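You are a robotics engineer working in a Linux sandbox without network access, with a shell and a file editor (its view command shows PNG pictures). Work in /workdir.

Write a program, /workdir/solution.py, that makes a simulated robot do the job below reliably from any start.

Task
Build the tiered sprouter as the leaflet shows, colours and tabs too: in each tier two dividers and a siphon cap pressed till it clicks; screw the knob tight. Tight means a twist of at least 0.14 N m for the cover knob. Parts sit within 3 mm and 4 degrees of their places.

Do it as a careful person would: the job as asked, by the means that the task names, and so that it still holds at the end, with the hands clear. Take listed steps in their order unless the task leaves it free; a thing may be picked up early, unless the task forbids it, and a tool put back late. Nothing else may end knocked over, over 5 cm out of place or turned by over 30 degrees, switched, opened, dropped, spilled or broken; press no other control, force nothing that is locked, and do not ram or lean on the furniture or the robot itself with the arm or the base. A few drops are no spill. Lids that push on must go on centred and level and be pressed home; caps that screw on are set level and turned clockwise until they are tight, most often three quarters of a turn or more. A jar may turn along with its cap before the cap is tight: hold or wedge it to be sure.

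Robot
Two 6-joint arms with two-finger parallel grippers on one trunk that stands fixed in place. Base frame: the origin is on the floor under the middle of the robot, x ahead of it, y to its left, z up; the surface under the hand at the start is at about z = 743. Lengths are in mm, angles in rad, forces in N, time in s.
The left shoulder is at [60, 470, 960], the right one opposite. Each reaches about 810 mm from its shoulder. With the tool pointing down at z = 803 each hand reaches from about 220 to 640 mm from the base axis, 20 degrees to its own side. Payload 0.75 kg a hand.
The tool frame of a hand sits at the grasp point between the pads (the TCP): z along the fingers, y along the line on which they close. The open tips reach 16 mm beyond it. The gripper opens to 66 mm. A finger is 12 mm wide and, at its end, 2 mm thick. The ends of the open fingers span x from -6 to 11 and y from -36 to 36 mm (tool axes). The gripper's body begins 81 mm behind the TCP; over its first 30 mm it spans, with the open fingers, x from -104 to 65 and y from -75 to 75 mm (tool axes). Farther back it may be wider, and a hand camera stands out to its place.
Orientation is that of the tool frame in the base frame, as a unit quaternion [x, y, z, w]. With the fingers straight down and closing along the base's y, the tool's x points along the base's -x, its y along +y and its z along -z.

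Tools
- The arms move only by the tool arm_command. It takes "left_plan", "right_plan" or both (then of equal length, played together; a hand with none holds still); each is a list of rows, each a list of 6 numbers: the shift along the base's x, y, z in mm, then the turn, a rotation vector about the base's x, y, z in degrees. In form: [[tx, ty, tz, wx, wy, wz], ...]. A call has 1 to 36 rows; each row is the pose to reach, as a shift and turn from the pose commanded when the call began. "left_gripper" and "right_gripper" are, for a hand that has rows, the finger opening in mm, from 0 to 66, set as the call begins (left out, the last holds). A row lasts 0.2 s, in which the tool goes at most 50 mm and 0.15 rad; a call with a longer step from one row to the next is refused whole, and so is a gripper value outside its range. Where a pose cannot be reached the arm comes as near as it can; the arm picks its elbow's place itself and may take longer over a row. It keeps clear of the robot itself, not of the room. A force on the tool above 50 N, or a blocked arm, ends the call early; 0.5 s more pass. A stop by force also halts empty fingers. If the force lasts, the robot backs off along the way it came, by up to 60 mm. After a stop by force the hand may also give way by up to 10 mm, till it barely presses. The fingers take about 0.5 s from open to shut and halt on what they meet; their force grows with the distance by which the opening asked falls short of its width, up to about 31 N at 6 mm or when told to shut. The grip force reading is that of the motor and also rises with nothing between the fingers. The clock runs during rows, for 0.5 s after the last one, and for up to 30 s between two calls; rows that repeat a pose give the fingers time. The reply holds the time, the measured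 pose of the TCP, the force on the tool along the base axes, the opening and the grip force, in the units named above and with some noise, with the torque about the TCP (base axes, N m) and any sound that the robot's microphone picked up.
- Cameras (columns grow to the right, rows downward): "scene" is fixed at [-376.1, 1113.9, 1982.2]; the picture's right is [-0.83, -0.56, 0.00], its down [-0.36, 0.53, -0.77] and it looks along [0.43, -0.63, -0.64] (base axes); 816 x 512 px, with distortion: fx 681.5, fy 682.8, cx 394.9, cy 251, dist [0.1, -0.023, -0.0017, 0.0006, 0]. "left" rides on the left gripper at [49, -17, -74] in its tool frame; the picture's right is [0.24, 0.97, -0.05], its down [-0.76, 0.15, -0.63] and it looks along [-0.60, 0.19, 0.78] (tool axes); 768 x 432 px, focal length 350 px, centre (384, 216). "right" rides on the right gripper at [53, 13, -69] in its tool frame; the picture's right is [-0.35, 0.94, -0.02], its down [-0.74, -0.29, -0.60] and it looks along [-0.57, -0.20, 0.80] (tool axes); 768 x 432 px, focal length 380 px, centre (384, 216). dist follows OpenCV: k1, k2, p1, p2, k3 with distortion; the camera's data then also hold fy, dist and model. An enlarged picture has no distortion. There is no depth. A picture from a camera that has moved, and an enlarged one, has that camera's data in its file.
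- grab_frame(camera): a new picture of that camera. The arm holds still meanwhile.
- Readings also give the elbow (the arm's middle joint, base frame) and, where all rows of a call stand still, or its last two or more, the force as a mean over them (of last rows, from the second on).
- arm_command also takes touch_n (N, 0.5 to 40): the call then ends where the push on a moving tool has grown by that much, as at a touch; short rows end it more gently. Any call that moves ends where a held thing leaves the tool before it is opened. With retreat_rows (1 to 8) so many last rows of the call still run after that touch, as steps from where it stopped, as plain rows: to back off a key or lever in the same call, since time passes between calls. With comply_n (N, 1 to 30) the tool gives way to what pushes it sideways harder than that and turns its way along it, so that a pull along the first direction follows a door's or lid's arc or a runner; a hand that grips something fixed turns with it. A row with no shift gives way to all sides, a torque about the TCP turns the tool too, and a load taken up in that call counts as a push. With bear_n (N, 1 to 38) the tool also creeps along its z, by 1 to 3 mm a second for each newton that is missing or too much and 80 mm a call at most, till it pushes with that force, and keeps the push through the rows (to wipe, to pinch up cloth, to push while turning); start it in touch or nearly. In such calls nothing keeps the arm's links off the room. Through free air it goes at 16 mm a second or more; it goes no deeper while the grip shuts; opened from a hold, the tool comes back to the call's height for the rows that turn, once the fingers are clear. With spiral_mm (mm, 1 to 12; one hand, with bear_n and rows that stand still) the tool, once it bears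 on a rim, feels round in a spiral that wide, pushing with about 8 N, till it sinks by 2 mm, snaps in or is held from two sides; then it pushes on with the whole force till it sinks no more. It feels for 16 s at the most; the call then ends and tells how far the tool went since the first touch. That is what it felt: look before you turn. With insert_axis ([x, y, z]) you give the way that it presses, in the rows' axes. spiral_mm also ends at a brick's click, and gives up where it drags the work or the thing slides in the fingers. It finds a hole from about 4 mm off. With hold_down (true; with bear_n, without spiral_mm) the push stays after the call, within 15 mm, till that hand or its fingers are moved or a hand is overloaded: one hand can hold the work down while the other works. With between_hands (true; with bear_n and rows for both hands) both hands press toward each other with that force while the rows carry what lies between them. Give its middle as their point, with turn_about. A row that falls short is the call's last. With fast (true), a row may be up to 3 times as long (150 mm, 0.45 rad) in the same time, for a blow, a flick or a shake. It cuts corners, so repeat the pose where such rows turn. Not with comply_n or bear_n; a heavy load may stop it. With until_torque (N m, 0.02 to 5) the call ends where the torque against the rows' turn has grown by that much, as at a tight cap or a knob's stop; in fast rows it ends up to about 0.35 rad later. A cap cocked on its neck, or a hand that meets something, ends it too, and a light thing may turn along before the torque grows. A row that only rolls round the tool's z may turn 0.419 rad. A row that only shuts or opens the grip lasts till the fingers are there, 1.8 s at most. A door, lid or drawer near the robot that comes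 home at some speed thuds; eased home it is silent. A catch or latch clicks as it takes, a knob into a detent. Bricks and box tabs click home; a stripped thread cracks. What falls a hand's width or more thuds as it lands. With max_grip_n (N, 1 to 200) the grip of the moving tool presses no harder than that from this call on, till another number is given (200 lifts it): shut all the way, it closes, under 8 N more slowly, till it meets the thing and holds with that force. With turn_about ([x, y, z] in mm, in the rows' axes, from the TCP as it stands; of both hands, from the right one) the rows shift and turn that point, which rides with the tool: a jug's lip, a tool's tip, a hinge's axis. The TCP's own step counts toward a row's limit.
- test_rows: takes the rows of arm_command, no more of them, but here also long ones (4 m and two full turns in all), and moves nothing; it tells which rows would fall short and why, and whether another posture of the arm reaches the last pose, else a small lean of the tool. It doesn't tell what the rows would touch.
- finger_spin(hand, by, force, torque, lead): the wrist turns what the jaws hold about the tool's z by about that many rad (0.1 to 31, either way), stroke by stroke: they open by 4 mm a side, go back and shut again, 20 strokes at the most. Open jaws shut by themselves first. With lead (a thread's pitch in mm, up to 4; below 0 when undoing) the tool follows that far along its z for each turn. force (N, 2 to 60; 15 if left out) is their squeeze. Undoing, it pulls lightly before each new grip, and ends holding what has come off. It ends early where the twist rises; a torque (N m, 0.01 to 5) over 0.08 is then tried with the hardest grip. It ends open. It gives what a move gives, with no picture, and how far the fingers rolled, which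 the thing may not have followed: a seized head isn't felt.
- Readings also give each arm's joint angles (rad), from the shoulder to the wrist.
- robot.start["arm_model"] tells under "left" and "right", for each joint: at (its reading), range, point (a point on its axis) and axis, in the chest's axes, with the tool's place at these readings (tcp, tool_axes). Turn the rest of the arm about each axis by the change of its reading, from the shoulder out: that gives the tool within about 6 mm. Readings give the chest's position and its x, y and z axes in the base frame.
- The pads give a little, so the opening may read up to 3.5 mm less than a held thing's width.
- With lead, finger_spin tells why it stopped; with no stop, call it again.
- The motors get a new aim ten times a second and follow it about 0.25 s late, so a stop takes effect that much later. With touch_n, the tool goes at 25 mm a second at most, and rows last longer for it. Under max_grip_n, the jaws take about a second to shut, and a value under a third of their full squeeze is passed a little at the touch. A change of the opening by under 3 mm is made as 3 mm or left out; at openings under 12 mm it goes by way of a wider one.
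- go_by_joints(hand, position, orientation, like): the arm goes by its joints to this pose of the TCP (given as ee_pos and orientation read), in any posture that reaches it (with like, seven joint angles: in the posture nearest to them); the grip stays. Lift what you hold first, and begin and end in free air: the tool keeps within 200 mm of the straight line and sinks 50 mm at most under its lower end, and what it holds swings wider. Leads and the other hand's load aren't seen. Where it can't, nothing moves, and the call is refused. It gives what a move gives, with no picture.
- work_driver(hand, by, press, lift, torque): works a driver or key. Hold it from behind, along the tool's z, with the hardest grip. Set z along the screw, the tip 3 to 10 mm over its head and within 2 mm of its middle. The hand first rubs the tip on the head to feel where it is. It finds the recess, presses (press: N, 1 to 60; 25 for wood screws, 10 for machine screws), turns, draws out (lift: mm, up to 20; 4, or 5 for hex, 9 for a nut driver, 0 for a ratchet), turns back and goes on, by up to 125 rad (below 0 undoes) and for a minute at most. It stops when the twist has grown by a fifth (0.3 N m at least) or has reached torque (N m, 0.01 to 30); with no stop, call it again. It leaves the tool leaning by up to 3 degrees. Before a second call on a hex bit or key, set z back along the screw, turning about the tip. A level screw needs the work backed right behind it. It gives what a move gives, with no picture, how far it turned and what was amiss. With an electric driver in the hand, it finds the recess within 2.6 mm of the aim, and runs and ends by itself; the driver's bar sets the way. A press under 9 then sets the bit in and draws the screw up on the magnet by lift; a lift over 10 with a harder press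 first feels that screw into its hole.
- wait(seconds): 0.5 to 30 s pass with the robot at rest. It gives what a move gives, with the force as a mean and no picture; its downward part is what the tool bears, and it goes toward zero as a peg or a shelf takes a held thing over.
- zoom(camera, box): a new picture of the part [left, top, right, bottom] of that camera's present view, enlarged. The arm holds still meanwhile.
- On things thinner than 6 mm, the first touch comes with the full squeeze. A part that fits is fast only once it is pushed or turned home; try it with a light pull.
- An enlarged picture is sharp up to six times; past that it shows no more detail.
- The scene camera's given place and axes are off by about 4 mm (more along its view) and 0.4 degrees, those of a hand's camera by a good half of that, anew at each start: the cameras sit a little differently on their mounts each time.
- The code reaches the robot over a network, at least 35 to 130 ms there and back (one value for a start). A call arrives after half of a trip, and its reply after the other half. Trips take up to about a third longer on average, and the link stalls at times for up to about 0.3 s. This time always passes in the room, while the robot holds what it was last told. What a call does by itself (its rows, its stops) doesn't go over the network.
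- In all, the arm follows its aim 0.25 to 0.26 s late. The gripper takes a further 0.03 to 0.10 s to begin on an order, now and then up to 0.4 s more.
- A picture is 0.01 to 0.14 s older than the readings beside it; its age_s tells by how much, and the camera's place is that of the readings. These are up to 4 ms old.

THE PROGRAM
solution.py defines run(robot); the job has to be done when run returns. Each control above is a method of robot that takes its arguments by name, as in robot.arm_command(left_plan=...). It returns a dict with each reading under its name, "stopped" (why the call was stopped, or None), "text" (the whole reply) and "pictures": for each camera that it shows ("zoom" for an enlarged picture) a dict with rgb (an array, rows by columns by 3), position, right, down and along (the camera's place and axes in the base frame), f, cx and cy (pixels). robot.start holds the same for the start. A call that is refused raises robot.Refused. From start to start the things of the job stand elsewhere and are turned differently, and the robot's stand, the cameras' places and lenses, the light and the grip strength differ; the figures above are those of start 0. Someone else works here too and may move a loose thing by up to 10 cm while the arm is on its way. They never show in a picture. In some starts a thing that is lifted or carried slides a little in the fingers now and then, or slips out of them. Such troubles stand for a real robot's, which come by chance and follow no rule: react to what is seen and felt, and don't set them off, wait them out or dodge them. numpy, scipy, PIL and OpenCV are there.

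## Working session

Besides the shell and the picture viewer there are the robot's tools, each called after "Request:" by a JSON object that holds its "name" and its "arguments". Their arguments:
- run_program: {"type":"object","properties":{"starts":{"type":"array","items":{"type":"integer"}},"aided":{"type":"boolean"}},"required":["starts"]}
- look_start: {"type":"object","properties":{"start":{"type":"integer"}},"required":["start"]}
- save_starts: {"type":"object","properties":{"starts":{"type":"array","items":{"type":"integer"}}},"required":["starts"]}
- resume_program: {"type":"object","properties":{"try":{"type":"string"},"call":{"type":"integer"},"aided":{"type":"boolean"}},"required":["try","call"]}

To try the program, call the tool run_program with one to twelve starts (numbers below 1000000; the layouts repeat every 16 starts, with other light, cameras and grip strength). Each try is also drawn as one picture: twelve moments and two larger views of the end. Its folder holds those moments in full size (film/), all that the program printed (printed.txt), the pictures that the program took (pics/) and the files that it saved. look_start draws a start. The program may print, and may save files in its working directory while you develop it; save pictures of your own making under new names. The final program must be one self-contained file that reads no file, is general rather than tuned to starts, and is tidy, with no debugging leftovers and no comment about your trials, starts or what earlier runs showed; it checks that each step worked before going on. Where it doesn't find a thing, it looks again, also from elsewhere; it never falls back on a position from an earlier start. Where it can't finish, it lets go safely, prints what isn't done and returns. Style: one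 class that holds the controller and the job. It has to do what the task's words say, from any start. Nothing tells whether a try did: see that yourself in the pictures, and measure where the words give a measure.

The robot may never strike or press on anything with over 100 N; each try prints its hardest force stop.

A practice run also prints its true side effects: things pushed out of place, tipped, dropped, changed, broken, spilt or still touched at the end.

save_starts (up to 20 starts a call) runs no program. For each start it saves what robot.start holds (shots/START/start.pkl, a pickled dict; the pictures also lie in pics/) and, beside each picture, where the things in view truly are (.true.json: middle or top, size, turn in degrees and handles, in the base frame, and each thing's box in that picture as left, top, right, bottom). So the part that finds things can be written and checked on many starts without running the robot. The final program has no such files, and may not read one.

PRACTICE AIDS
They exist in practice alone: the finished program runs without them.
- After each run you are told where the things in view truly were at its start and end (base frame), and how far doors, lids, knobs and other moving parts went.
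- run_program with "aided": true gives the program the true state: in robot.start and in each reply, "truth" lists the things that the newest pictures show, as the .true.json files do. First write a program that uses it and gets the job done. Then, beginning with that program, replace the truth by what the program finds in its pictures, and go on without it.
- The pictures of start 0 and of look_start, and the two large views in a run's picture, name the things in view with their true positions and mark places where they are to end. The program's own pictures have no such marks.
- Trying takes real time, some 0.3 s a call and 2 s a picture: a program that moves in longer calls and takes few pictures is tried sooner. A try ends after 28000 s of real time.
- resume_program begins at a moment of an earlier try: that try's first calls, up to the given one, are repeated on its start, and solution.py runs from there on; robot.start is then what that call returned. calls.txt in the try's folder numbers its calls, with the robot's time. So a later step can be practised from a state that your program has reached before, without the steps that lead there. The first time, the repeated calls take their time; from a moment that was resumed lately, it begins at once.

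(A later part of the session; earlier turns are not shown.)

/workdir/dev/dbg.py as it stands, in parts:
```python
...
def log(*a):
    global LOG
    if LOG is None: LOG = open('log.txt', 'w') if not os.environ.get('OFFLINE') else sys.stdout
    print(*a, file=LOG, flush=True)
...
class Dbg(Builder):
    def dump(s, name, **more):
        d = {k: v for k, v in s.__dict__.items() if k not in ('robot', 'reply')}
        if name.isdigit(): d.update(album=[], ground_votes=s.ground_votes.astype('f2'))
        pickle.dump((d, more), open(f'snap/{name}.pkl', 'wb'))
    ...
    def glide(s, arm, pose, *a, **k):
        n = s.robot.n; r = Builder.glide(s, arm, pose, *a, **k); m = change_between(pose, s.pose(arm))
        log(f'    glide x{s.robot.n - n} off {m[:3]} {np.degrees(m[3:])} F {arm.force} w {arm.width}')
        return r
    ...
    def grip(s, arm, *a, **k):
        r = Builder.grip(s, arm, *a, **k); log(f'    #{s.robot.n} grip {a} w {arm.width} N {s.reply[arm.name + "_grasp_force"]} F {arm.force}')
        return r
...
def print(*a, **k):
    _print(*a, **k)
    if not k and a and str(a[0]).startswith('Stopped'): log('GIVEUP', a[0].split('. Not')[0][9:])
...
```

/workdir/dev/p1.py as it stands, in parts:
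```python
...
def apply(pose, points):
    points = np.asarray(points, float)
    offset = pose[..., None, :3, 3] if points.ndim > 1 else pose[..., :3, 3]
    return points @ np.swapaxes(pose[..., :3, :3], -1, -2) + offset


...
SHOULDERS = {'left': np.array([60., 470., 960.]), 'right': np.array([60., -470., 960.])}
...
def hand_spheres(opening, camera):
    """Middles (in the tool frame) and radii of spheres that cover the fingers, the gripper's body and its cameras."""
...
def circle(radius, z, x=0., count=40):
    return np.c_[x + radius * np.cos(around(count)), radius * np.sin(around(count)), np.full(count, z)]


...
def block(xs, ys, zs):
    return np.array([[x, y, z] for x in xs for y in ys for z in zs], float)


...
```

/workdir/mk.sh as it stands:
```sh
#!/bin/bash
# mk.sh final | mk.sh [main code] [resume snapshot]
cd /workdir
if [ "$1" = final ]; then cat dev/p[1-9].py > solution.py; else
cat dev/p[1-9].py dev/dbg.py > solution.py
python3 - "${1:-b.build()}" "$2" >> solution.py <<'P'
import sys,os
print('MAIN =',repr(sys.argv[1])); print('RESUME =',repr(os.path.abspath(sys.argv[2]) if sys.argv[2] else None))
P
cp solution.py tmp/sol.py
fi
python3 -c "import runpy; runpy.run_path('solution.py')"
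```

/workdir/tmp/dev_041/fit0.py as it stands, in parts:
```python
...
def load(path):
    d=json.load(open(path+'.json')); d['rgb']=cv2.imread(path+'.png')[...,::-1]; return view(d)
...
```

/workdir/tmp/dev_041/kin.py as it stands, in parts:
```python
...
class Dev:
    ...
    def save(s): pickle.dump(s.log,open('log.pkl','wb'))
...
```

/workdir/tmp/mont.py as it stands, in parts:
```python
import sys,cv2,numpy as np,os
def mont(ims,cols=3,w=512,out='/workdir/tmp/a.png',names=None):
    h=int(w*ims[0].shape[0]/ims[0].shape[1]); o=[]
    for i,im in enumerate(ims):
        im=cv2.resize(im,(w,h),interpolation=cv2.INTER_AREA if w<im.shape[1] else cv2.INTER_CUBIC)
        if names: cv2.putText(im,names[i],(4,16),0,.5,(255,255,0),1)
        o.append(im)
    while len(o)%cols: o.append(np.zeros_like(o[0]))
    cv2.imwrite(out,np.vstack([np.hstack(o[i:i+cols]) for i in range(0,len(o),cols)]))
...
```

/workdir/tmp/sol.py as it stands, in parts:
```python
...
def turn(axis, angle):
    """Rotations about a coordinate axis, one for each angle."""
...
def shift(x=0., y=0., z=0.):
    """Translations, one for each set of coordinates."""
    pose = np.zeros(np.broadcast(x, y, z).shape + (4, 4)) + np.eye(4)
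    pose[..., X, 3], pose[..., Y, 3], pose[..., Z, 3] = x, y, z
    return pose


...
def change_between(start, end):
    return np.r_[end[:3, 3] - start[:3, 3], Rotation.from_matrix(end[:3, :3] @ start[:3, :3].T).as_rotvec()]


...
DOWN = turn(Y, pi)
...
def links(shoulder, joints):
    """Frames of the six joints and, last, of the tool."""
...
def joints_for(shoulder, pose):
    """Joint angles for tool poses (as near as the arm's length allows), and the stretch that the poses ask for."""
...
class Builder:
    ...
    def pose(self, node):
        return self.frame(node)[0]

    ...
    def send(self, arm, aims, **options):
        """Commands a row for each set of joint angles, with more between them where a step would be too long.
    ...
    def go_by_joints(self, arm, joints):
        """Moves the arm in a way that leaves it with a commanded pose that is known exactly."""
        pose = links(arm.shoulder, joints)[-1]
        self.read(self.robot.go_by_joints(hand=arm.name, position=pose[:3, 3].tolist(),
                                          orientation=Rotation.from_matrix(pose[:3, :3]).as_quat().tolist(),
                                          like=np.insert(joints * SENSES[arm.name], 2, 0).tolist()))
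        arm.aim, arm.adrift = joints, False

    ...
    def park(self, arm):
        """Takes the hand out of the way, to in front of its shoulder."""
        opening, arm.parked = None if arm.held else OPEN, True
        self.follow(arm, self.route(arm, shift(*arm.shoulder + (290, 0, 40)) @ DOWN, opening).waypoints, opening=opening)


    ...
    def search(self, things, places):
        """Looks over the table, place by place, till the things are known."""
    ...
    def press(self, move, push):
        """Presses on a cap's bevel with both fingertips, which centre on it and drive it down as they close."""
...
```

Request:
{"name": "resume_program", "arguments": {"try": "042_start62", "call": 91}}

```text
start 62: the program ran to its end; ended at 233 s after 7 calls; force stops 0; side effects: none; picture: runs/043_start62/film.png
truly, at the start (base frame, mm): sprouter base middle [373.0, 69.0, 757.0], turned -57.0 degrees; green tier middle [274.0, 279.0, 764.0], turned 100.0 degrees; bed divider middle [400.0, -259.0, 756.0], turned -78.0 degrees; bed divider middle [406.0, -328.0, 756.0], turned 93.0 degrees; yellow tier middle [533.0, -153.0, 764.0], turned -85.0 degrees; bed divider middle [416.0, -350.0, 756.0], turned 98.0 degrees; bed divider middle [567.0, -251.0, 756.0], turned 98.0 degrees; orange tier middle [394.0, -150.0, 764.0], turned 101.0 degrees; bed divider middle [561.0, -289.0, 756.0], turned 99.0 degrees; bed divider middle [559.0, -311.0, 756.0], turned 97.0 degrees; sprouter cover middle [428.0, 306.0, 759.0], turned -35.0 degrees; siphon cap middle [453.0, 484.0, 752.0], turned -28.0 degrees; siphon cap middle [329.0, 477.0, 752.0], turned 158.0 degrees; siphon cap middle [235.0, 412.0, 752.0], turned -103.0 degrees; cover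 knob middle [235.0, 475.0, 753.0], turned 96.0 degrees; divider board middle [468.0, -211.0, 746.0], turned -82.0 degrees
truly, at the end (base frame, mm): sprouter base middle [330.0, 52.0, 757.0], turned -29.0 degrees; green tier middle [274.0, 279.0, 764.0], turned 100.0 degrees; bed divider middle [406.0, -328.0, 756.0], turned 93.0 degrees; yellow tier middle [533.0, -153.0, 764.0], turned -85.0 degrees; bed divider middle [416.0, -350.0, 756.0], turned 98.0 degrees; bed divider middle [567.0, -251.0, 756.0], turned 98.0 degrees; orange tier middle [394.0, -150.0, 764.0], turned 101.0 degrees; bed divider middle [561.0, -289.0, 756.0], turned 99.0 degrees; bed divider middle [559.0, -311.0, 756.0], turned 97.0 degrees; sprouter cover middle [428.0, 306.0, 759.0], turned -35.0 degrees; siphon cap middle [453.0, 484.0, 752.0], turned -28.0 degrees; siphon cap middle [329.0, 477.0, 752.0], turned 158.0 degrees; cover knob middle [235.0, 475.0, 753.0], turned 96.0 degrees; siphon board middle [341.0, 349.0, 740.0], turned -80.0 degrees; divider board middle [468.0, -211.0, 746.0], turned -82.0 degrees
, 'limit', 1e9): raise TimeoutError('call limit')
                                          ^^^^^^^^^^^^^^^^^^^^^^^^^^^^^^^^
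TimeoutError: call limit
```

```bash
cd /workdir; grep -v "^#92" runs/043_start62/texts.txt | sed 's/| right_ee.*right_elbow[^|]*//' | cut -c1-1200; cat runs/043_start62/log.txt | head -12
```

```text
clock: 223.1 | left_ee_pos: [345.3, 470.8, 999.0] | left_orientation: [0.022, 1.0, -0.013, -0.01] | left_force: [5.1, -0.3, -1.5] | left_torque: [0.01, -0.18, 0.02] | left_width: 65.5 | left_grasp_force: 0.1 | left_joint angles: [-0.019, -0.206, 0.0, 2.002, 0.024, 1.367, -0.07] | left_elbow: [57.1, 469.9, 1266.1] | right joints allow a turn about the tool's z of: [3.142, -2.793]
#93 arm_command {'left_plan': [[2.66, -1.23, -8.61, 0.05, 1.13, -0.09], [2.79, -2.64, -9.6, 0.06, 1.15, 0.47], [3.57, -18.16, -20.43, 0.2, 1.32, 6.56], [3.11, -33.72, -31.21, 0.35, 1.48, 12.64], [1.41, -49.22, -41.92, 0.5, 1.62, 18.73], [-1.51, -64.55, -52.55, 0.65, 1.74, 24.81], [-5.64, -79.6, -63.07, 0.81, 1.83, 30.89], [-10.93, -94.26, -73.48, 0.96, 1.91, 36.97], [-17.34, -108.44, -83.76, 1.1, 1.97, 43.05], [-24.83, -122.05, -93.9, 1.24, 2.01, 49.13], [-33.32, -134.99, -103.88, 1.37, 2.03, 55.2], [-42.76, -147.18, -113.7, 1.49, 2.04, 61.28], [-53.08, -158.55, -123.32, 1.6, 2.03, 67.35], [-64.18, -169.02, -132.75, 1.69, 2.0, 73.42], [-76.0, -178.55, -141.98, 1.77, 1.96, 79.48], [-88.43, -187.06, -150.98, 1.83, 1.9, 85.55], [-101.38, -194.54, -159.75, 1.87, 1.84, 91.61], [-113.12, -200.21, -167.25, 1.89, 1.78, 96.94], [-117.71, -202.16, -170.08, 1.89, 1.75, 98.98], [-119.48, -202.88, -171.17, 1.89, 1.74, 99.77], [-120.16, -203.15, -171.58, 1.89, 1.74, 100.07], [-120.16, -203.15, -171.58, 1.89, 1.74, 100.07]]}
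clock: 228.1 | left_ee_pos: [223.3, 269.0, 836.3] | left_orientation: [0.752, -0.659, -0.009, 0.004] | left_force: [0.1, 0.5, 3.4] | left_torque: [0.12, 0.03, -0.04] | left_width: 65.5 | left_grasp_force: 0.1 | left_joint angles: [0.881, 0.009, 0.0, 2.402, 0.016, 0.747, 2.571] | left_elbow: [100.2, 421.9, 1259.1] | left joints allow a turn about the tool's z of: [5.585, -0.349]
#94 zoom {'camera': 'left', 'box': [0, 0, 528, 297]}
#95 arm_command {'left_plan': [[-0.24, -0.3, 0.01, -0.07, 0.09, -0.15], [0.16, -0.75, -12.82, -0.06, 0.08, -0.12], [0.17, -0.69, -26.22, -0.05, 0.08, -0.09], [0.06, -0.53, -31.34, -0.05, 0.07, -0.08], [0.0, -0.44, -33.3, -0.04, 0.07, -0.07], [0.0, -0.44, -33.3, -0.04, 0.07, -0.07]], 'left_gripper': 21.923277736487773, 'max_grip_n': 200}
clock: 229.7 | left_ee_pos: [223.6, 267.9, 826.6] | left_orientation: [0.752, -0.659, -0.01, 0.004] | left_force: [0.5, 0.6, 2.3] | left_torque: [0.16, 0.13, -0.03] | left_width: 22.1 | left_grasp_force: 0.0 | left_joint angles: [0.881, 0.042, 0.0, 2.407, 0.016, 0.712, 2.571] | left_elbow: [106.0, 413.9, 1256.9] | left hand out of reach, approached as far as the arm can: row 2 (row 2: the arm would meet the robot's body; short by 3.0 mm and 0.0 rad) | left joints allow a turn about the tool's z of: [5.585, -0.349]
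#96 arm_command {'left_plan': [[0.75, -0.28, 23.66, 0.17, -0.01, 0.17], [0.82, -0.27, 19.86, 0.16, -0.04, 0.18], [0.79, 0.11, 6.87, 0.15, -0.13, 0.23], [0.67, 0.39, 1.91, 0.15, -0.16, 0.25], [0.6, 0.51, 0.02, 0.15, -0.18, 0.26], [0.6, 0.51, 0.02, 0.15, -0.18, 0.26]]}
clock: 231.5 | left_ee_pos: [223.8, 267.7, 826.6] | left_orientation: [0.752, -0.659, -0.01, 0.004] | left_force: [0.3, -0.4, 3.7] | left_torque: [0.18, 0.11, 0.0] | left_width: 22.1 | left_grasp_force: 0.1 | left_joint angles: [0.881, 0.042, 0.0, 2.405, 0.016, 0.712, 2.571] | left_elbow: [106.0, 413.9, 1256.9] | left joints allow a turn about the tool's z of: [5.585, -0.349]
#97 arm_command {'left_plan': [[0.27, -1.1, 23.68, -0.01, 0.18, -0.13], [0.29, -1.06, 19.7, -0.02, 0.15, -0.12], [0.09, -0.59, 6.78, -0.05, 0.08, -0.09], [-0.09, -0.28, 1.86, -0.06, 0.05, -0.08], [-0.18, -0.15, -0.02, -0.06, 0.04, -0.08], [-0.18, -0.15, -0.02, -0.06, 0.04, -0.08]]}
clock: 233.3 | left_ee_pos: [223.8, 267.7, 826.3] | left_orientation: [0.752, -0.659, -0.01, 0.004] | left_force: [0.8, -0.8, 3.2] | left_torque: [0.11, 0.12, -0.02] | left_width: 22.1 | left_grasp_force: 0.1 | left_joint angles: [0.881, 0.044, 0.0, 2.405, 0.016, 0.71, 2.573] | left_elbow: [106.0, 413.9, 1256.9] | left joints allow a turn about the tool's z of: [5.585, -0.349]
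#98 zoom {'camera': 'left', 'box': [0, 0, 559, 314]}
#91 t=0 cpu=0 add ['green tier'] base [0.0, 0.0, 36.0]
    plan green tier: left cost 1.6 tilts 0 0 w 2.3 goal [331.  50. 772.] lean 0 yaw -29 cpu 0.0
#91 t=0 cpu=1 view_from right [330.58, 49.64, 766.5] 310 40 1.09 .
#92 t=223 cpu=1 pick .
  #[94] l green tier: q 0.98 sc 0.86 sh 0.27 su 0 at [275.7 277.1 764.5]
    !! lag [ -1. -75. -22.   2.  99.  -2.] [0.5 0.6 2.3]
    !! lag [  0. -74. -23.  -1.  99.   2.] [ 0.3 -0.4  3.7]
    !! lag [ -0. -73. -23.  -0.  98.  -2.] [ 0.8 -0.8  3.2]
    glide x3 off [ 0.7 -1.  23.4] [ 0.1 -0.   0.1] F [ 0.8 -0.8  3.2] w 22.1
Traceback (most recent call last):
  File "solution.py", line 2093, in run
    try: exec(MAIN, {**globals(), "b": b})
```

```bash
cd /workdir; cat > tmp/main.txt <<'E'
b.press(b.left.move, 15)
arm=b.left
b.go_by_joints(arm, joints_for(arm.shoulder, shift(330,400,1000)@DOWN)[0])
P=links(arm.shoulder, arm.aim)[-1]
f=open('probe.txt','w')
for yaw in (0,90,180,-90):
  for y in (0,130,270,400,520):
    for x in (190,220,250,280):
      poses=[shift(x,y,z)@turn(Z,radians(yaw))@DOWN for z in range(960,700,-10)]
      poses=[shift(330,400,1000)@turn(Z,radians(yaw/2))@DOWN]+poses
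      plan=[(change_between(P,p)*np.repeat([1,180/pi],3)).tolist() for p in poses]
      try: t=b.robot.r.test_rows(left_plan=plan)['text']
      except Exception as e: t='EXC '+str(e)
      print(yaw,x,y,t.replace('\n',' | ')[:420],file=f,flush=True)
E
./mk.sh "$(cat tmp/main.txt)" runs/042_start54/snap/0258.pkl
```

```text
(no output)
```

Request:
{"name": "resume_program", "arguments": {"try": "042_start54", "call": 258}}

```text
start 54: the program ran to its end; ended at 460 s after 96 calls; force stops 0; side effects: none; picture: runs/044_start54/film.png
truly, at the start (base frame, mm): sprouter base middle [445.0, -31.0, 763.0], turned -75.0 degrees; green tier middle [582.0, -211.0, 771.0], turned 104.0 degrees; bed divider middle [427.0, -395.0, 762.0], turned 116.0 degrees; bed divider middle [447.0, -422.0, 762.0], turned 99.0 degrees; yellow tier middle [333.0, 130.0, 770.0], turned -67.0 degrees; bed divider middle [438.0, -465.0, 762.0], turned -60.0 degrees; bed divider middle [606.0, -340.0, 762.0], turned -67.0 degrees; orange tier middle [466.0, 209.0, 770.0], turned 114.0 degrees; bed divider middle [601.0, -399.0, 762.0], turned 99.0 degrees; bed divider middle [623.0, -426.0, 762.0], turned 100.0 degrees; sprouter cover middle [433.0, -246.0, 766.0], turned 90.0 degrees; siphon cap middle [464.0, 350.0, 757.0], turned -88.0 degrees; siphon cap middle [459.0, 415.0, 757.0], turned -12.0 degrees; siphon cap middle [301.0, 397.0, 749.0], turned -22.0 degrees; cover knob middle [330.0, 362.0, 759.0], turned -147.0 degrees; siphon board middle [383.0, 234.0, 745.0], turned -72.0 degrees
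truly, at the end (base frame, mm): sprouter base middle [342.0, -42.0, 763.0], turned -165.0 degrees; green tier middle [333.0, -46.0, 801.0], turned -166.0 degrees; bed divider middle [427.0, -395.0, 762.0], turned 116.0 degrees; bed divider middle [317.0, -50.0, 801.0], turned -166.0 degrees; yellow tier middle [325.0, 175.0, 770.0], turned -66.0 degrees; bed divider middle [368.0, -37.0, 801.0], turned 14.0 degrees; bed divider middle [606.0, -340.0, 762.0], turned -67.0 degrees; orange tier middle [463.0, 232.0, 770.0], turned 113.0 degrees; bed divider middle [601.0, -399.0, 762.0], turned 99.0 degrees; bed divider middle [623.0, -426.0, 762.0], turned 100.0 degrees; sprouter cover middle [433.0, -246.0, 766.0], turned 90.0 degrees; siphon cap middle [290.0, -57.0, 801.0], turned -108.0 degrees; siphon cap middle [461.0, 435.0, 757.0], turned -102.0 degrees; siphon cap middle [306.0, 416.0, 749.0], turned 70.0 degrees; cover knob middle [331.0, 390.0, 759.0], turned -148.0 degrees; siphon board middle [381.0, 261.0, 745.0], turned -74.0 degrees
```

```bash
cd /workdir; sed 's/| right_ee.*right_elbow[^|]*//; s/| left_orientation[^|]*//; s/| left_torque[^|]*//; s/| left_joint angles[^|]*| left_elbow[^|]*//; s/| left joints allow.*\]//' runs/044_start54/texts.txt | cut -c1-420 | sed -n 7,24p; cat runs/044_start54/log.txt | head -16; head -12 runs/044_start54/probe.txt
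```

```text
#262 arm_command {'left_plan': [[0.95, -1.62, 5.38, -0.69, -0.37, 0.07], [0.91, -1.89, 6.69, -0.82, -0.39, 0.02], [0.83, -2.33, 8.85, -1.05, -0.41, -0.07], [0.83, -2.33, 8.85, -1.05, -0.41, -0.07]]}
clock: 436.3 | left_ee_pos: [292.0, -58.1, 828.3] | left_force: [1.0, -1.2, -2.7] | left_width: 23.4 | left_grasp_force: 0.1 
#263 arm_command {'left_plan': [[-1.4, 4.06, -25.78, 2.24, 0.89, 0.08], [-0.61, 4.26, -27.68, 2.36, 0.68, 0.05], [-0.61, 4.26, -27.68, 2.36, 0.68, 0.05]]}
clock: 437.5 | left_ee_pos: [293.2, -57.9, 826.3] | left_force: [-2.3, 4.6, 1.6] | left_width: 23.4 | left_grasp_force: 0.1 
#264 arm_command {'left_plan': [[0.0, 0.0, 0.0, 0.0, 0.0, 0.0], [0.0, 0.0, 0.0, 0.0, 0.0, 0.0]], 'max_grip_n': 200, 'left_gripper': 13.964260711116744}
clock: 438.7 | left_ee_pos: [294.1, -57.8, 826.3] | left_force: [-0.7, 3.7, 1.1] | left_mean force: [-1.57, 3.48, 1.31] | left_width: 14.5 | left_grasp_force: 0.2 
#265 arm_command {'left_plan': [[0.31, -0.03, 0.69, -0.03, -0.1, -0.01], [0.24, 0.11, -0.03, 0.03, -0.07, -0.01], [0.05, 0.55, -2.18, 0.23, 0.02, -0.01], [-0.15, 0.99, -4.33, 0.42, 0.1, -0.01], [-0.15, 0.99, -4.33, 0.42, 0.1, -0.01]]}
clock: 440.7 | left_ee_pos: [293.9, -57.7, 824.6] | left_force: [-3.6, 7.3, 4.6] | left_width: 13.9 | left_grasp_force: 1.0 
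#266 arm_command {'left_plan': [[-2.07, 3.99, -9.65, 1.28, 0.58, -0.03], [-4.2, 8.13, -19.17, 2.56, 1.16, -0.05], [-4.2, 8.13, -19.17, 2.56, 1.16, -0.05], [-4.2, 8.13, -19.17, 2.56, 1.16, -0.05], [-4.2, 8.13, -19.17, 2.56, 1.16, -0.05]]}
clock: 442.3 | left_ee_pos: [293.8, -56.9, 823.6] | left_force: [2.8, -6.0, 12.8] | left_mean force: [1.96, -4.56, 13.56] | left_width: 14.9 | left_grasp_force: 3.1 
#267 arm_command {'left_plan': [[0.35, -0.51, -0.89, -0.12, -0.06, 0.01], [0.7, -1.01, -1.78, -0.24, -0.12, 0.02], [0.7, -1.01, -1.78, -0.24, -0.12, 0.02], [0.7, -1.01, -1.78, -0.24, -0.12, 0.02], [0.7, -1.01, -1.78, -0.24, -0.12, 0.02]]}
clock: 443.9 | left_ee_pos: [293.8, -57.6, 823.2] | left_force: [1.1, -0.3, 17.5] | left_mean force: [-3.31, 6.87, 16.09] | left_width: 14.9 | left_grasp_force: 3.8 
#268 arm_command {'left_plan': [[0.0, 0.0, 0.0, 0.0, 0.0, 0.0], [0.0, 0.0, 0.0, 0.0, 0.0, 0.0]], 'max_grip_n': 200, 'left_gripper': 10.204652058123774}
clock: 445.2 | left_ee_pos: [293.9, -57.9, 823.2] | left_force: [1.6, -3.6, 16.1] | left_mean force: [1.31, -2.86, 16.67] | left_width: 14.9 | left_grasp_force: 12.8 
#269 arm_command {'left_plan': [[0.37, -0.84, 0.95, -0.23, -0.1, 0.0], [0.74, -1.67, 1.9, -0.46, -0.2, 0.0], [0.74, -1.67, 1.9, -0.46, -0.2, 0.0], [0.74, -1.67, 1.9, -0.46, -0.2, 0.0], [0.74, -1.67, 1.9, -0.46, -0.2, 0.0]]}
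clock: 446.8 | left_ee_pos: [294.1, -57.9, 822.5] | left_force: [2.7, -4.7, 18.2] | left_mean force: [2.59, -4.79, 17.71] | left_width: 14.5 | left_grasp_force: 12.1  | heard: snap
#270 arm_command {'left_plan': [[0.0, 0.0, 0.0, 0.0, 0.0, 0.0], [0.0, 0.0, 0.0, 0.0, 0.0, 0.0]], 'max_grip_n': 200, 'left_gripper': 15.038434611971876}
clock: 448.8 | left_ee_pos: [293.9, -58.1, 825.2] | left_force: [-4.9, 8.0, -1.4] | left_mean force: [-4.44, 8.99, -0.68] | left_width: 15.2 | left_grasp_force: 0.1 
#258 t=0 cpu=1 press . 15
    glide x1 off [-0.2  0.2 -2.9] [0.6 0.4 0. ] F [-5.1 12.5 -0.4] w 23.4
    glide x4 off [ 0.4 -0.1 -0.1] [-0.1  0.  -0.1] F [-2.3  4.6  1.6] w 23.4
    #264 grip (np.float64(13.964260711116744),) w 14.5 N 0.2 F [-0.7  3.7  1.1]
    #266 bear 12: moved [-0.8  0.2 -1. ] z 825.1 F [ 6.6  0.1 12.8] w 14.9 tilt 0 
    #267 bear 15: moved [ 0.6 -0.3 -0.4] z 824.7 F [ 0.7  0.9 17.5] w 14.9 tilt 1 
    #268 grip (np.float64(10.204652058123774),) w 14.9 N 12.8 F [ 1.6 -3.6 16.1]
  #269 arm_command: None heard: snap
    #269 bear 16: moved [ 0.1  0.2 -0.7] z 824.0 F [ 5.4  0.5 18.2] w 14.5 tilt 1 snap
    #270 grip (np.float64(15.038434611971876),) w 15.2 N 0.1 F [-4.9  8.  -1.4]
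    #272 grip (np.float64(31.1867000201334),) w 31.0 N 0.0 F [-3.   7.6 -0.5]
    glide x1 off [-0.1 -0.8  3.4] [-0.1  0.1 -0.1] F [-1.4  2.3 -3. ] w 31.0
END 274 455.6 cpu 1.077490608
0 190 0 left hand would fall short: row 15, 16, 17, 18, 19, 20, 21, 22, 23, 24, 25, 26, 27 (row 15: the arm would meet the robot's body; short by 4.0 mm and 0.0 rad; no clear posture reaches the last pose from here)
0 220 0 left hand would fall short: row 22, 23, 24, 25, 26, 27 (row 22: the arm would meet the robot's body; short by 6.0 mm and 0.0 rad; no clear posture reaches the last pose from here; it does with the tool turned by [0.0, 0.262, 0.0] rad about the base axes)
0 250 0 every row is in reach
0 280 0 every row is in reach
0 190 130 left hand would fall short: row 16, 17, 18, 19, 20, 21, 22, 23, 24, 25, 26, 27 (row 16: the arm would meet the robot's body; short by 10.0 mm and 0.0 rad; no clear posture reaches the last pose from here)
0 220 130 left hand would fall short: row 22, 23, 24, 25, 26, 27 (row 22: the arm would meet the robot's body; short by 6.0 mm and 0.0 rad; no clear posture reaches the last pose from here; it does with the tool turned by [0.0, 0.262, 0.0] rad about the base axes)
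0 250 130 every row is in reach
0 280 130 every row is in reach
0 190 270 left hand would fall short: row 15, 16, 17, 18, 19, 20, 21, 22, 23, 24, 25, 26, 27 (row 15: the arm would meet the robot's body; short by 6.0 mm and 0.0 rad; no clear posture reaches the last pose from here)
0 220 270 left hand would fall short: row 22, 23, 24, 25, 26, 27 (row 22: the arm would meet the robot's body; short by 6.0 mm and 0.0 rad; no clear posture reaches the last pose from here; it does with the tool turned by [0.0, 0.262, 0.0] rad about the base axes)
0 250 270 every row is in reach
0 280 270 every row is in reach
```

```bash
cd /workdir; cat > tmp/t.py <<'E'
import numpy as np,sys,runpy
g=runpy.run_path('dev/p1.py'); globals().update(g)
np.set_printoptions(precision=1, suppress=True, linewidth=200)
for run,lo in (('042_start54',None),('044_start54',0)):
  d=np.loadtxt(f'runs/{run}/moves.txt')
  sh=SHOULDERS['left']
  bad=[i for i,r in enumerate(d) if abs(r[34:40]-r[22:28]).max()>.08]
  a=bad[0]-5 if lo is None else 0
  for r in d[a:a+9]:
    if not r[0]: continue
    q0,a0,leg,goal,aim,q=r[4:40].reshape(6,6)
    P=links(sh,np.array([q0,a0,goal,aim,q]))[-1]
    print(*[p[:3,3] for p in P], r[40:43], 'stretch', joints_for(sh,P[3])[1].round())
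  print()
E
python3 tmp/t.py; sed 's/| right_ee.*right_elbow[^|]*//; s/| left_orientation[^|]*//; s/| left_torque[^|]*//; s/| left_joint angles[^|]*| left_elbow[^|]*//' runs/044_start54/texts.txt | cut -c1-520 | sed -n 23,30p;
```

```text
[288.9 -59.  812.8] [290.4 -61.9 823.1] [288.8 -59.  857.8] [292.2 -64.8 892.9] [289.1 -58.5 859. ] [ 0.7 -1.9 -2.9] stretch 581.0
[289.1 -58.5 859. ] [292.2 -64.8 892.9] [292.1 -56.3 863.2] [291.5 -57.4 866.5] [292.3 -55.3 863.2] [ 0.8 -2.2  2.6] stretch 583.0
[292.3 -55.3 863.2] [291.5 -57.4 866.5] [292.6 -57.8 833.8] [292.2 -59.5 837.1] [293.  -58.5 833.7] [ 1.1 -1.9  2.5] stretch 581.0
[293.  -58.5 833.7] [292.2 -59.5 837.1] [292.7 -57.8 825.9] [292.9 -60.1 834.5] [292.5 -57.7 825.6] [ 2.6 -6.3  2.1] stretch 579.0
[292.5 -57.7 825.6] [292.9 -60.1 834.5] [292.  -56.6 820.6] [292.1 -58.2 824.3] [292.6 -58.  825.2] [ 0.6 -3.8  4.9] stretch 579.0
[292.3 -56.9 825.4] [290.4 -52.6 809.8] [292.3 -56.9 825.4] [293.2 -59.5 834.3] [292.7 -57.5 822.7] [ 2.8 -7.7  8.1] stretch 580.0
[292.4 -56.5 822.9] [293.2 -59.5 834.3] [292.8 -57.7 860.9] [293.3 -60.9 868.8] [290.3 -54.  838.2] [-1.4  3.1 -2.9] stretch 586.0
[290.3 -54.  838.2] [293.3 -60.9 868.8] [347.9 467.2 998.6] [ 347.   468.  1006.3] [ 349.2  468.7 1000.7] [ 6.6 -0.1  0.7] stretch 372.0

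[292.3 -55.4 863.4] [291.5 -57.4 866.5] [292.8 -57.8 834.4] [293.  -61.  839.8] [292.6 -57.6 831.4] [-5.1 12.5 -0.4] stretch 583.0
[292.6 -57.6 831.4] [293.  -61.  839.8] [292.7 -57.9 826.4] [295.1 -64.8 857.6] [293.8 -59.  828.4] [  5.9 -13.6  -0.6] stretch 580.0
[293.8 -59.  828.4] [295.1 -64.8 857.6] [292.8 -57.8 826.7] [294.  -63.  851.6] [292.8 -56.8 823.3] [  6.4 -13.6  -1.2] stretch 581.0
[292.8 -56.8 823.3] [294.  -63.  851.6] [292.7 -57.7 826.7] [294.8 -65.3 860.5] [292.  -58.1 828.3] [ 1.  -1.2 -2.7] stretch 581.0
[292.  -58.1 828.3] [294.8 -65.3 860.5] [292.8 -57.9 826.4] [294.2 -61.1 832.8] [293.2 -57.9 826.3] [-2.3  4.6  1.6] stretch 581.0
[294.1 -57.8 826.3] [294.2 -61.1 832.8] [293.6 -56.7 821.3] [294.1 -60.1 828.4] [293.9 -57.7 824.6] [-3.6  7.3  4.6] stretch 581.0
[293.9 -58.1 825.2] [291.3 -54.6 809.4] [293.9 -58.1 825.2] [294.5 -61.8 836.2] [294.6 -59.2 826.2] [ 2.1 -4.6  2.1] stretch 582.0
[294.4 -58.9 826.6] [294.5 -61.8 836.2] [292.7 -57.8 861.4] [294.4 -64.8 897.7] [292.6 -58.6 864.8] [-1.4  2.3 -3. ] stretch 586.0

#270 arm_command {'left_plan': [[0.0, 0.0, 0.0, 0.0, 0.0, 0.0], [0.0, 0.0, 0.0, 0.0, 0.0, 0.0]], 'max_grip_n': 200, 'left_gripper': 15.038434611971876}
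clock: 448.8 | left_ee_pos: [293.9, -58.1, 825.2] | left_force: [-4.9, 8.0, -1.4] | left_mean force: [-4.44, 8.99, -0.68] | left_width: 15.2 | left_grasp_force: 0.1 | left joints allow a turn about the tool's z of: [4.189, -1.745]
#271 arm_command {'left_plan': [[3.18, -7.11, 26.83, -2.16, -0.95, -0.01], [3.18, -7.11, 26.83, -2.16, -0.95, -0.01], [3.18, -7.11, 26.83, -2.16, -0.95, -0.01]]}
clock: 450.0 | left_ee_pos: [294.6, -59.2, 826.2] | left_force: [2.1, -4.6, 2.1] | left_mean force: [0.81, -1.22, 0.98] | left_width: 15.2 | left_grasp_force: 0.1 | left joints allow a turn about the tool's z of: [4.189, -1.745]
#272 arm_command {'left_plan': [[0.0, 0.0, 0.0, 0.0, 0.0, 0.0], [0.0, 0.0, 0.0, 0.0, 0.0, 0.0]], 'max_grip_n': 200, 'left_gripper': 31.1867000201334}
clock: 451.5 | left_ee_pos: [294.4, -58.9, 826.6] | left_force: [-3.0, 7.6, -0.5] | left_mean force: [-2.45, 5.71, -0.51] | left_width: 31.0 | left_grasp_force: 0.0 | left joints allow a turn about the tool's z of: [4.189, -1.745]
#273 arm_command {'left_plan': [[2.41, -6.2, 26.89, -2.34, -0.9, 0.02], [1.63, -5.33, 38.92, -2.49, -0.86, 0.01], [0.52, -3.91, 53.68, -2.68, -0.81, -0.01], [0.05, -3.28, 59.34, -2.75, -0.79, -0.02], [-0.14, -3.01, 61.51, -2.78, -0.78, -0.03], [-0.14, -3.01, 61.51, -2.78, -0.78, -0.03]]}
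clock: 453.3 | left_ee_pos: [292.6, -58.6, 864.8] | left_force: [-1.4, 2.3, -3.0] | left_width: 31.0 | left_grasp_force: 0.1 | left joints allow a turn about the tool's z of: [4.189, -1.745]
```

```bash
cd /workdir; cat > tmp/pr.py <<'E'
import re,sys,collections
T=collections.defaultdict(dict)
for l in open(sys.argv[1]):
    a=l.split(); m=re.search(r'\(row (\d+): ([^;]*); short by ([\d.]+)',l)
    T[(a[0],a[2])][a[1]]= '-' if not m else f"{960-10*(int(m[1])-2)+float(m[3]):.0f}"+('' if 'body' in m[2] else '*'+m[2][:25]) if int(m[1])>2 else 'r'+m[1]+m[2][:25]
for k,v in T.items(): print(k,v)
E
python3 tmp/pr.py runs/044_start54/probe.txt
```

```text
('0', '0') {'190': '834', '220': '766', '250': '-', '280': '-'}
('0', '130') {'190': '830', '220': '766', '250': '-', '280': '-'}
('0', '270') {'190': '836', '220': '766', '250': '-', '280': '-'}
('0', '400') {'190': '841', '220': '766', '250': '-', '280': '-'}
('0', '520') {'190': '849', '220': '821', '250': '-', '280': '-'}
('90', '0') {'190': '853', '220': '780', '250': '764', '280': '-'}
('90', '130') {'190': '852', '220': '779', '250': '764', '280': '-'}
('90', '270') {'190': '854', '220': '779', '250': '764', '280': '-'}
('90', '400') {'190': '865', '220': '828', '250': '764', '280': '-'}
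('90', '520') {'190': '885', '220': '840', '250': '764', '280': '-'}
('180', '0') {'190': 'r2joint 6 at its end (1 is ', '220': 'r2joint 6 at its end (1 is ', '250': 'r2joint 6 at its end (1 is ', '280': 'r2joint 6 at its end (1 is '}
('180', '130') {'190': 'r2joint 6 at its end (1 is ', '220': 'r2joint 6 at its end (1 is ', '250': 'r2joint 6 at its end (1 is ', '280': 'r2joint 6 at its end (1 is '}
('180', '270') {'190': 'r2joint 6 at its end (1 is ', '220': 'r2joint 6 at its end (1 is ', '250': 'r2joint 6 at its end (1 is ', '280': 'r2joint 6 at its end (1 is '}
('180', '400') {'190': 'r2joint 6 at its end (1 is ', '220': 'r2joint 6 at its end (1 is ', '250': 'r2joint 6 at its end (1 is ', '280': 'r2joint 6 at its end (1 is '}
('180', '520') {'190': '869', '220': '835', '250': '817', '280': '769'}
('-90', '0') {'190': '853', '220': '784', '250': '764', '280': '-'}
('-90', '130') {'190': '852', '220': '783', '250': '764', '280': '-'}
('-90', '270') {'190': '854', '220': '783', '250': '764', '280': '-'}
('-90', '400') {'190': '865', '220': '826', '250': '764', '280': '-'}
('-90', '520') {'190': '884', '220': '841', '250': '764', '280': '-'}
```

```bash
cd /workdir; cat > tmp/main.txt <<'E'
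arm=b.left
d=np.loadtxt('/workdir/runs/042_start54/moves.txt'); i=[i for i,r in enumerate(d) if abs(r[34:40]-r[22:28]).max()>.08][0]
q0,a0,leg,goal,aim,q=d[i,4:40].reshape(6,6); arm.aim=a0
log(b.robot.start['text'])
b.send(arm,[aim]*3); b.grip(arm,31); b.glide(arm, shift(z=70)@b.pose(arm))
b.go_by_joints(arm, joints_for(arm.shoulder, shift(330,400,1000)@DOWN)[0])
b.park(b.right)
P=links(arm.shoulder, arm.aim)[-1]
import re
rng=np.random.default_rng(0); out=[]
for k in range(900):
    y=rng.uniform(-50,540); z=rng.uniform(750,860); roll=rng.uniform(-2.3,2.3); t=rng.normal(0,.2,2)*(k%2)
    yaw=np.arctan2(y-470,250-60)+roll
    R=turn(X,t[0])@turn(Y,t[1])@turn(Z,yaw)@DOWN
    poses=[shift(330,400,1000)@turn(Z,roll/2)@DOWN]+[shift(x,y,z)@R for x in range(340,140,-10)]
    plan=[(change_between(P,p)*np.repeat([1,180/pi],3)).tolist() for p in poses]
    try: t=b.robot.r.test_rows(left_plan=plan)['text']
    except Exception as e: t='EXC '+str(e)
    out.append((poses,t))
pickle.dump(out,open('probe.pkl','wb'))
E
./mk.sh "$(cat tmp/main.txt)" runs/042_start54/snap/0258.pkl
```

```text
(no output)
```

Request:
{"name": "resume_program", "arguments": {"try": "042_start54", "call": 266}}

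```text
start 54: the program ran to its end; ended at 505 s after 905 calls; force stops 0; side effects: none; picture: runs/045_start54/film.png
truly, at the start (base frame, mm): sprouter base middle [445.0, -31.0, 763.0], turned -75.0 degrees; green tier middle [582.0, -211.0, 771.0], turned 104.0 degrees; bed divider middle [427.0, -395.0, 762.0], turned 116.0 degrees; bed divider middle [447.0, -422.0, 762.0], turned 99.0 degrees; yellow tier middle [333.0, 130.0, 770.0], turned -67.0 degrees; bed divider middle [438.0, -465.0, 762.0], turned -60.0 degrees; bed divider middle [606.0, -340.0, 762.0], turned -67.0 degrees; orange tier middle [466.0, 209.0, 770.0], turned 114.0 degrees; bed divider middle [601.0, -399.0, 762.0], turned 99.0 degrees; bed divider middle [623.0, -426.0, 762.0], turned 100.0 degrees; sprouter cover middle [433.0, -246.0, 766.0], turned 90.0 degrees; siphon cap middle [464.0, 350.0, 757.0], turned -88.0 degrees; siphon cap middle [459.0, 415.0, 757.0], turned -12.0 degrees; siphon cap middle [301.0, 397.0, 749.0], turned -22.0 degrees; cover knob middle [330.0, 362.0, 759.0], turned -147.0 degrees; siphon board middle [383.0, 234.0, 745.0], turned -72.0 degrees
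truly, at the end (base frame, mm): sprouter base middle [342.0, -42.0, 763.0], turned -165.0 degrees; green tier middle [333.0, -46.0, 801.0], turned -165.0 degrees; bed divider middle [427.0, -395.0, 762.0], turned 116.0 degrees; bed divider middle [317.0, -51.0, 801.0], turned -165.0 degrees; yellow tier middle [325.0, 175.0, 770.0], turned -66.0 degrees; bed divider middle [368.0, -38.0, 801.0], turned 15.0 degrees; bed divider middle [606.0, -340.0, 762.0], turned -67.0 degrees; orange tier middle [463.0, 232.0, 770.0], turned 113.0 degrees; bed divider middle [601.0, -399.0, 762.0], turned 99.0 degrees; bed divider middle [623.0, -426.0, 762.0], turned 100.0 degrees; sprouter cover middle [433.0, -246.0, 766.0], turned 90.0 degrees; siphon cap middle [291.0, -58.0, 801.0], turned -108.0 degrees; siphon cap middle [461.0, 435.0, 757.0], turned -102.0 degrees; siphon cap middle [306.0, 416.0, 749.0], turned 70.0 degrees; cover knob middle [331.0, 390.0, 759.0], turned -148.0 degrees; siphon board middle [381.0, 261.0, 745.0], turned -74.0 degrees
```

```bash
cd /workdir; grep -v "^right_\|^chest\|^truth" runs/045_start54/log.txt | cut -c1-300 | head -20; sed 's/| right_ee.*right_elbow[^|]*//; s/| left_orientation[^|]*//; s/| left_torque[^|]*//; s/| left_joint angles[^|]*| left_elbow[^|]*//' runs/045_start54/texts.txt | cut -c1-520 | sed -n 1,6p; python3 -c "
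import pickle,collections,re
o=pickle.load(open('runs/045_start54/probe.pkl','rb'))
print(collections.Counter((re.search(r'\(row \d+: ([^;]*)',t) or [0,t[:40]])[1] for p,t in o))"
```

```text
clock: 443.3
left_ee_pos: [292.3, -57.1, 825.2]
left_orientation: [-0.058, 0.998, -0.002, -0.008]
left_force: [-2.5, 6.8, 0.5]
left_mean force: [-3.47, 7.64, -0.36]
left_torque: [-0.1, 0.0, 0.0]
left_width: 15.2
left_grasp_force: 0.1
left_joint angles: [1.15, 0.97, 0.0, 0.785, 0.019, 1.388, 1.26]
left_elbow: [174.9, 213.1, 1080.0]
left hand out of reach, approached as far as the arm can: row 1 (row 1: the arm can't take that pose from this posture; short by 0.0 mm and 0.052 rad)
left joints allow a turn about the tool's z of: [4.189, -1.745]
    #260 grip (31,) w 31.4 N 0.1 F [-2.8  7.1 -0.5]
    !! lag [  -2.  -60.  112.   -2. -103.    0.] [-1.4  2.3 -2.7]
    glide x1 off [-1.4 -0.3  1.1] [-2.7 -1.1 -0.1] F [-1.4  2.3 -2.7] w 31.4
#262 t=450 cpu=0 park right
END 263 453.9 cpu 3.177765957
#259 arm_command {'left_plan': [[2.8, -6.86, 24.45, -2.21, -0.91, 0.0], [2.8, -6.86, 24.45, -2.21, -0.91, 0.0], [2.8, -6.86, 24.45, -2.21, -0.91, 0.0]]}
clock: 444.5 | left_ee_pos: [292.8, -57.4, 822.7] | left_force: [3.8, -8.3, 7.6] | left_mean force: [2.92, -8.11, 7.93] | left_width: 15.8 | left_grasp_force: 1.2 | left joints allow a turn about the tool's z of: [4.189, -1.745]
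#260 arm_command {'left_plan': [[0.0, 0.0, 0.0, 0.0, 0.0, 0.0], [0.0, 0.0, 0.0, 0.0, 0.0, 0.0]], 'max_grip_n': 200, 'left_gripper': 31.0}
clock: 446.1 | left_ee_pos: [292.4, -56.7, 823.0] | left_force: [-2.8, 7.1, -0.5] | left_mean force: [-3.5, 7.18, -0.2] | left_width: 31.4 | left_grasp_force: 0.1 | left joints allow a turn about the tool's z of: [4.189, -1.745]
#261 arm_command {'left_plan': [[2.44, -6.07, 23.08, -4.43, -1.9, -0.02], [2.44, -6.08, 24.09, -4.43, -1.9, -0.02], [2.37, -6.01, 39.52, -4.44, -1.9, -0.07], [2.09, -5.45, 54.95, -4.45, -1.9, -0.11], [1.59, -4.4, 70.37, -4.45, -1.89, -0.16], [0.9, -2.91, 85.23, -4.45, -1.89, -0.2], [0.59, -2.22, 90.94, -4.45, -1.89, -0.22], [0.46, -1.94, 93.13, -4.45, -1.89, -0.22], [0.46, -1.94, 93.13, -4.45, -1.89, -0.22]]}
clock: 448.4 | left_ee_pos: [290.9, -57.0, 894.2] | left_force: [-1.4, 2.3, -2.7] | left_width: 31.4 | left_grasp_force: 0.1 | left joints allow a turn about the tool's z of: [4.189, -1.745]
Counter({"the arm would meet the robot's body": 817, 'every row is in reach': 33, 'joint 6 at its end (1 is at the shoulder)': 33, 'joint 2 at its end (1 is at the shoulder)': 11, "the arm can't take that pose from this posture": 5, 'the arm is stretched': 1})
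```

```bash
cd /workdir; cat > tmp/t.py <<'E'
import numpy as np,sys,runpy,pickle,re,cv2
g=runpy.run_path('dev/p1.py'); globals().update(g)
np.set_printoptions(precision=1, suppress=True, linewidth=200)
o=pickle.load(open('runs/045_start54/probe.pkl','rb'))
L=[]
for poses,t in o:
    m=re.search(r"\(row (\d+): the arm would meet the robot's body; short by ([\d.]+) mm and ([\d.]+)",t)
    if m and int(m[1])>2 and float(m[2])<=10.5: L.append(shift(float(m[2]))@poses[int(m[1])-1])
L=np.array(L); print(len(L)); np.save('tmp/limits.npy',L)
cam=shift(49,-17,-74); S=hand_spheres(31,cam)
P=apply(L,S[:,:3]); r=S[:,3]
im=np.full((700,1500,3),255,'u1')
for k,(lo,hi) in enumerate([(-50,120),(120,260),(260,380),(380,540)]):
    for p in P[(L[:,1,3]>lo)&(L[:,1,3]<=hi)]:
        for q,rr in zip(p,r):
            c=(int(k*370+(q[0]-60)*2),int((1060-q[2])*2))
            if q[0]-rr<235:
                cv2.circle(im,c,int(rr*2) or 1,(200,120,0) if rr else (0,0,0),1)
    for x in range(100,240,20): cv2.line(im,(k*370+(x-60)*2,0),(k*370+(x-60)*2,700),(0,0,255),1); cv2.putText(im,str(x),(k*370+(x-60)*2,690),0,.35,(0,0,255))
for z in range(740,1060,20): cv2.line(im,(0,(1060-z)*2),(1500,(1060-z)*2),(0,200,0),1); cv2.putText(im,str(z),(0,(1060-z)*2),0,.4,(0,0,255))
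cv2.imwrite('tmp/a.png',im)
E
python3 tmp/t.py
```

```text
580
```

View /workdir/tmp/a.png

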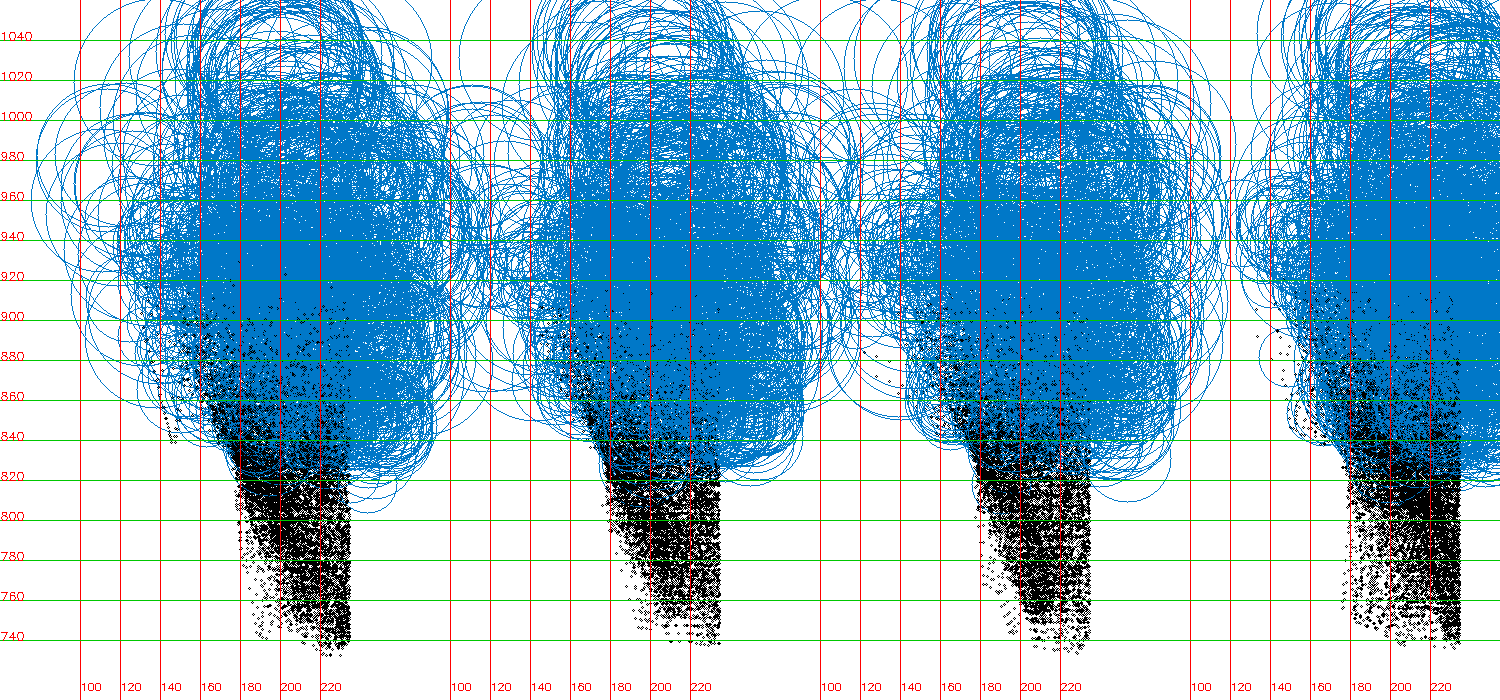

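View /workdir/start0/pics/000_scene.png

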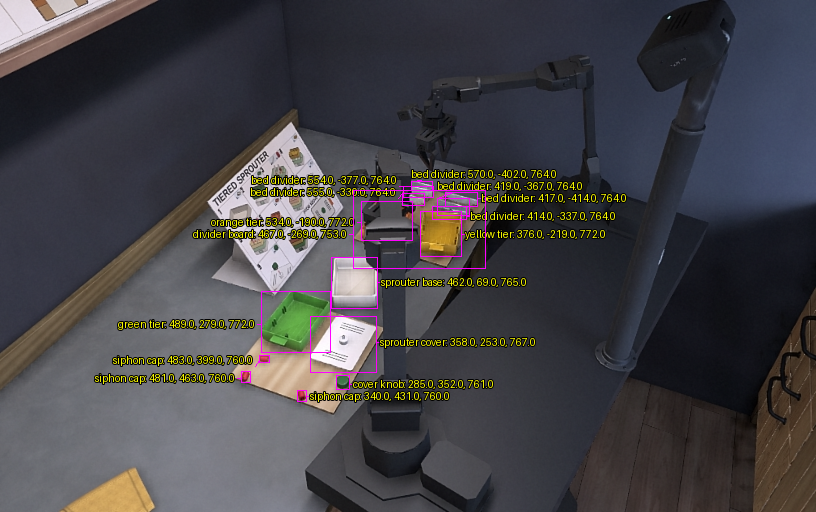

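```bash
cd /workdir; cat > tmp/t.py <<'E'
import numpy as np,sys,runpy,pickle,re,cv2
from scipy.optimize import least_squares
g=runpy.run_path('dev/p1.py'); globals().update(g)
np.set_printoptions(precision=1, suppress=True, linewidth=200)
L=np.load('tmp/limits.npy')
cam=shift(49,-17,-74)
for op in (31,66):
    S=hand_spheres(op,cam); P=apply(L,S[:,:3]); r=S[:,3]
    room=(np.maximum(P[...,0]-175,P[...,2]-835)-r)
    print(op,np.percentile(room[:,r==0].min(1),[0,5,25,50,75,95,100]),np.percentile(np.minimum(room[:,r==0].min(1),room[:,r>0].min(1)-9),[0,5,25,50,75,95,100]))
def dist(P,x0,z0,z1):
    d=np.stack([P[...,0]-x0,np.maximum(P[...,2]-z1,z0-P[...,2])],-1)
    return norm(np.maximum(d,0),axis=-1)+np.minimum(d.max(-1),0)
def model(p,L):
    x0,z0,z1=160,p[0],p[1]
    pts=np.vstack([block((p[2],p[3]),(-p[4],p[4]),np.linspace(p[5],-80,25)),block((p[6],p[7]),(-p[8],p[8]),(p[9],))])
    return dist(apply(L,pts),x0,z0,z1).min(1)-p[10]
A=L[L[:,1,3]<250]
rng=np.random.default_rng(0)
res=[]
for k in range(12):
    p0=np.array([760,820,-30,30,60,10,-40,65,75,-81,15])+rng.normal(0,8,11)
    s=least_squares(model,p0,args=(A,),loss='soft_l1'); res.append((s.cost,s.x))
res.sort(key=lambda r:r[0])
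for c,x in res[:3]: print(round(c),x,np.percentile(model(x,A),[0,5,25,50,75,95,100]))
x=res[0][1]
for lo in range(200,540,50):
    B=L[(L[:,1,3]>lo)&(L[:,1,3]<lo+50)]; print(lo,np.percentile(model(x,B),[0,5,25,50,75,95,100]))
t=(shift(224,268,817)@turn(Z,radians(97.5))@DOWN)[None]; print(model(x,t))
E
python3 tmp/t.py
```

```text
31 [ -0.3   1.2   2.4   4.3  14.7  33.5 102.3] [-13.5 -10.5  -1.    2.3   3.9  17.   25.8]
66 [-14.1 -10.9  -6.3  -0.7   5.6  19.7 100.1] [-14.1 -12.1  -8.3  -4.6   0.3   8.1  21.1]
54 [    10661.1     -9035.        -20.3        25.8        45.         35.1 -54619411.  -10520492.8     26033.6       -65.       9849.1] [-1.  -0.9 -0.5 -0.   0.5  1.3  3.7]
56 [1098.   544.4  -42.5   54.9   65.6   28.4 -122.2   78.5  103.1  -66.4  277.9] [-1.  -0.9 -0.5 -0.1  0.5  1.2  7. ]
1013 [ 755.3  826.4    0.2    0.2   18.8  -22.4  -27.1   37.2   51.5 -100.9   43.2] [-20.3  -8.1  -3.5  -0.1   5.    8.9  58.2]
200 [-0.8 -0.7 -0.6  0.   0.8  1.4  2.4]
250 [-1.  -0.9 -0.6 -0.   0.4  1.2  2.7]
300 [-1.  -1.  -0.5 -0.2  0.4  1.   2.8]
350 [-0.9 -0.8 -0.6 -0.2  0.4  1.3  2.6]
400 [-1.  -0.8 -0.4  0.   0.9  2.4  7.9]
450 [-0.9 -0.8 -0.6 -0.2  0.6  1.4  4.9]
500 [-1.  -0.9 -0.4 -0.   0.5  1.1 10.4]
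[1.3]
```

```bash
cd /workdir; cat > tmp/t.py <<'E'
import numpy as np,sys,runpy,pickle,re,cv2
from scipy.optimize import least_squares
g=runpy.run_path('dev/p1.py'); globals().update(g)
np.set_printoptions(precision=1, suppress=True, linewidth=200)
L=np.load('tmp/limits.npy')
V=L[L[:,2,2]<-.9999]
yaw=np.degrees(np.arctan2(-V[:,1,0],-V[:,0,0]))
im=np.full((760,1500,3),255,'u1')
for k,(lo,hi) in enumerate([(-50,250),(250,540)]):
  for p,a in zip(V,yaw):
    if lo<p[1,3]<hi:
        cv2.putText(im,f'{p[0,3]:.0f}',(int(k*750+abs(a)*4),int((865-p[2,3])*6.4)),0,.42,(200,0,0) if a>0 else (0,0,200))
for z in range(750,865,10): cv2.putText(im,str(z),(722,int((865-z)*6.4)),0,.4,(0,150,0))
cv2.imwrite('tmp/a.png',im)
E
python3 tmp/t.py
```

```text
(no output)
```

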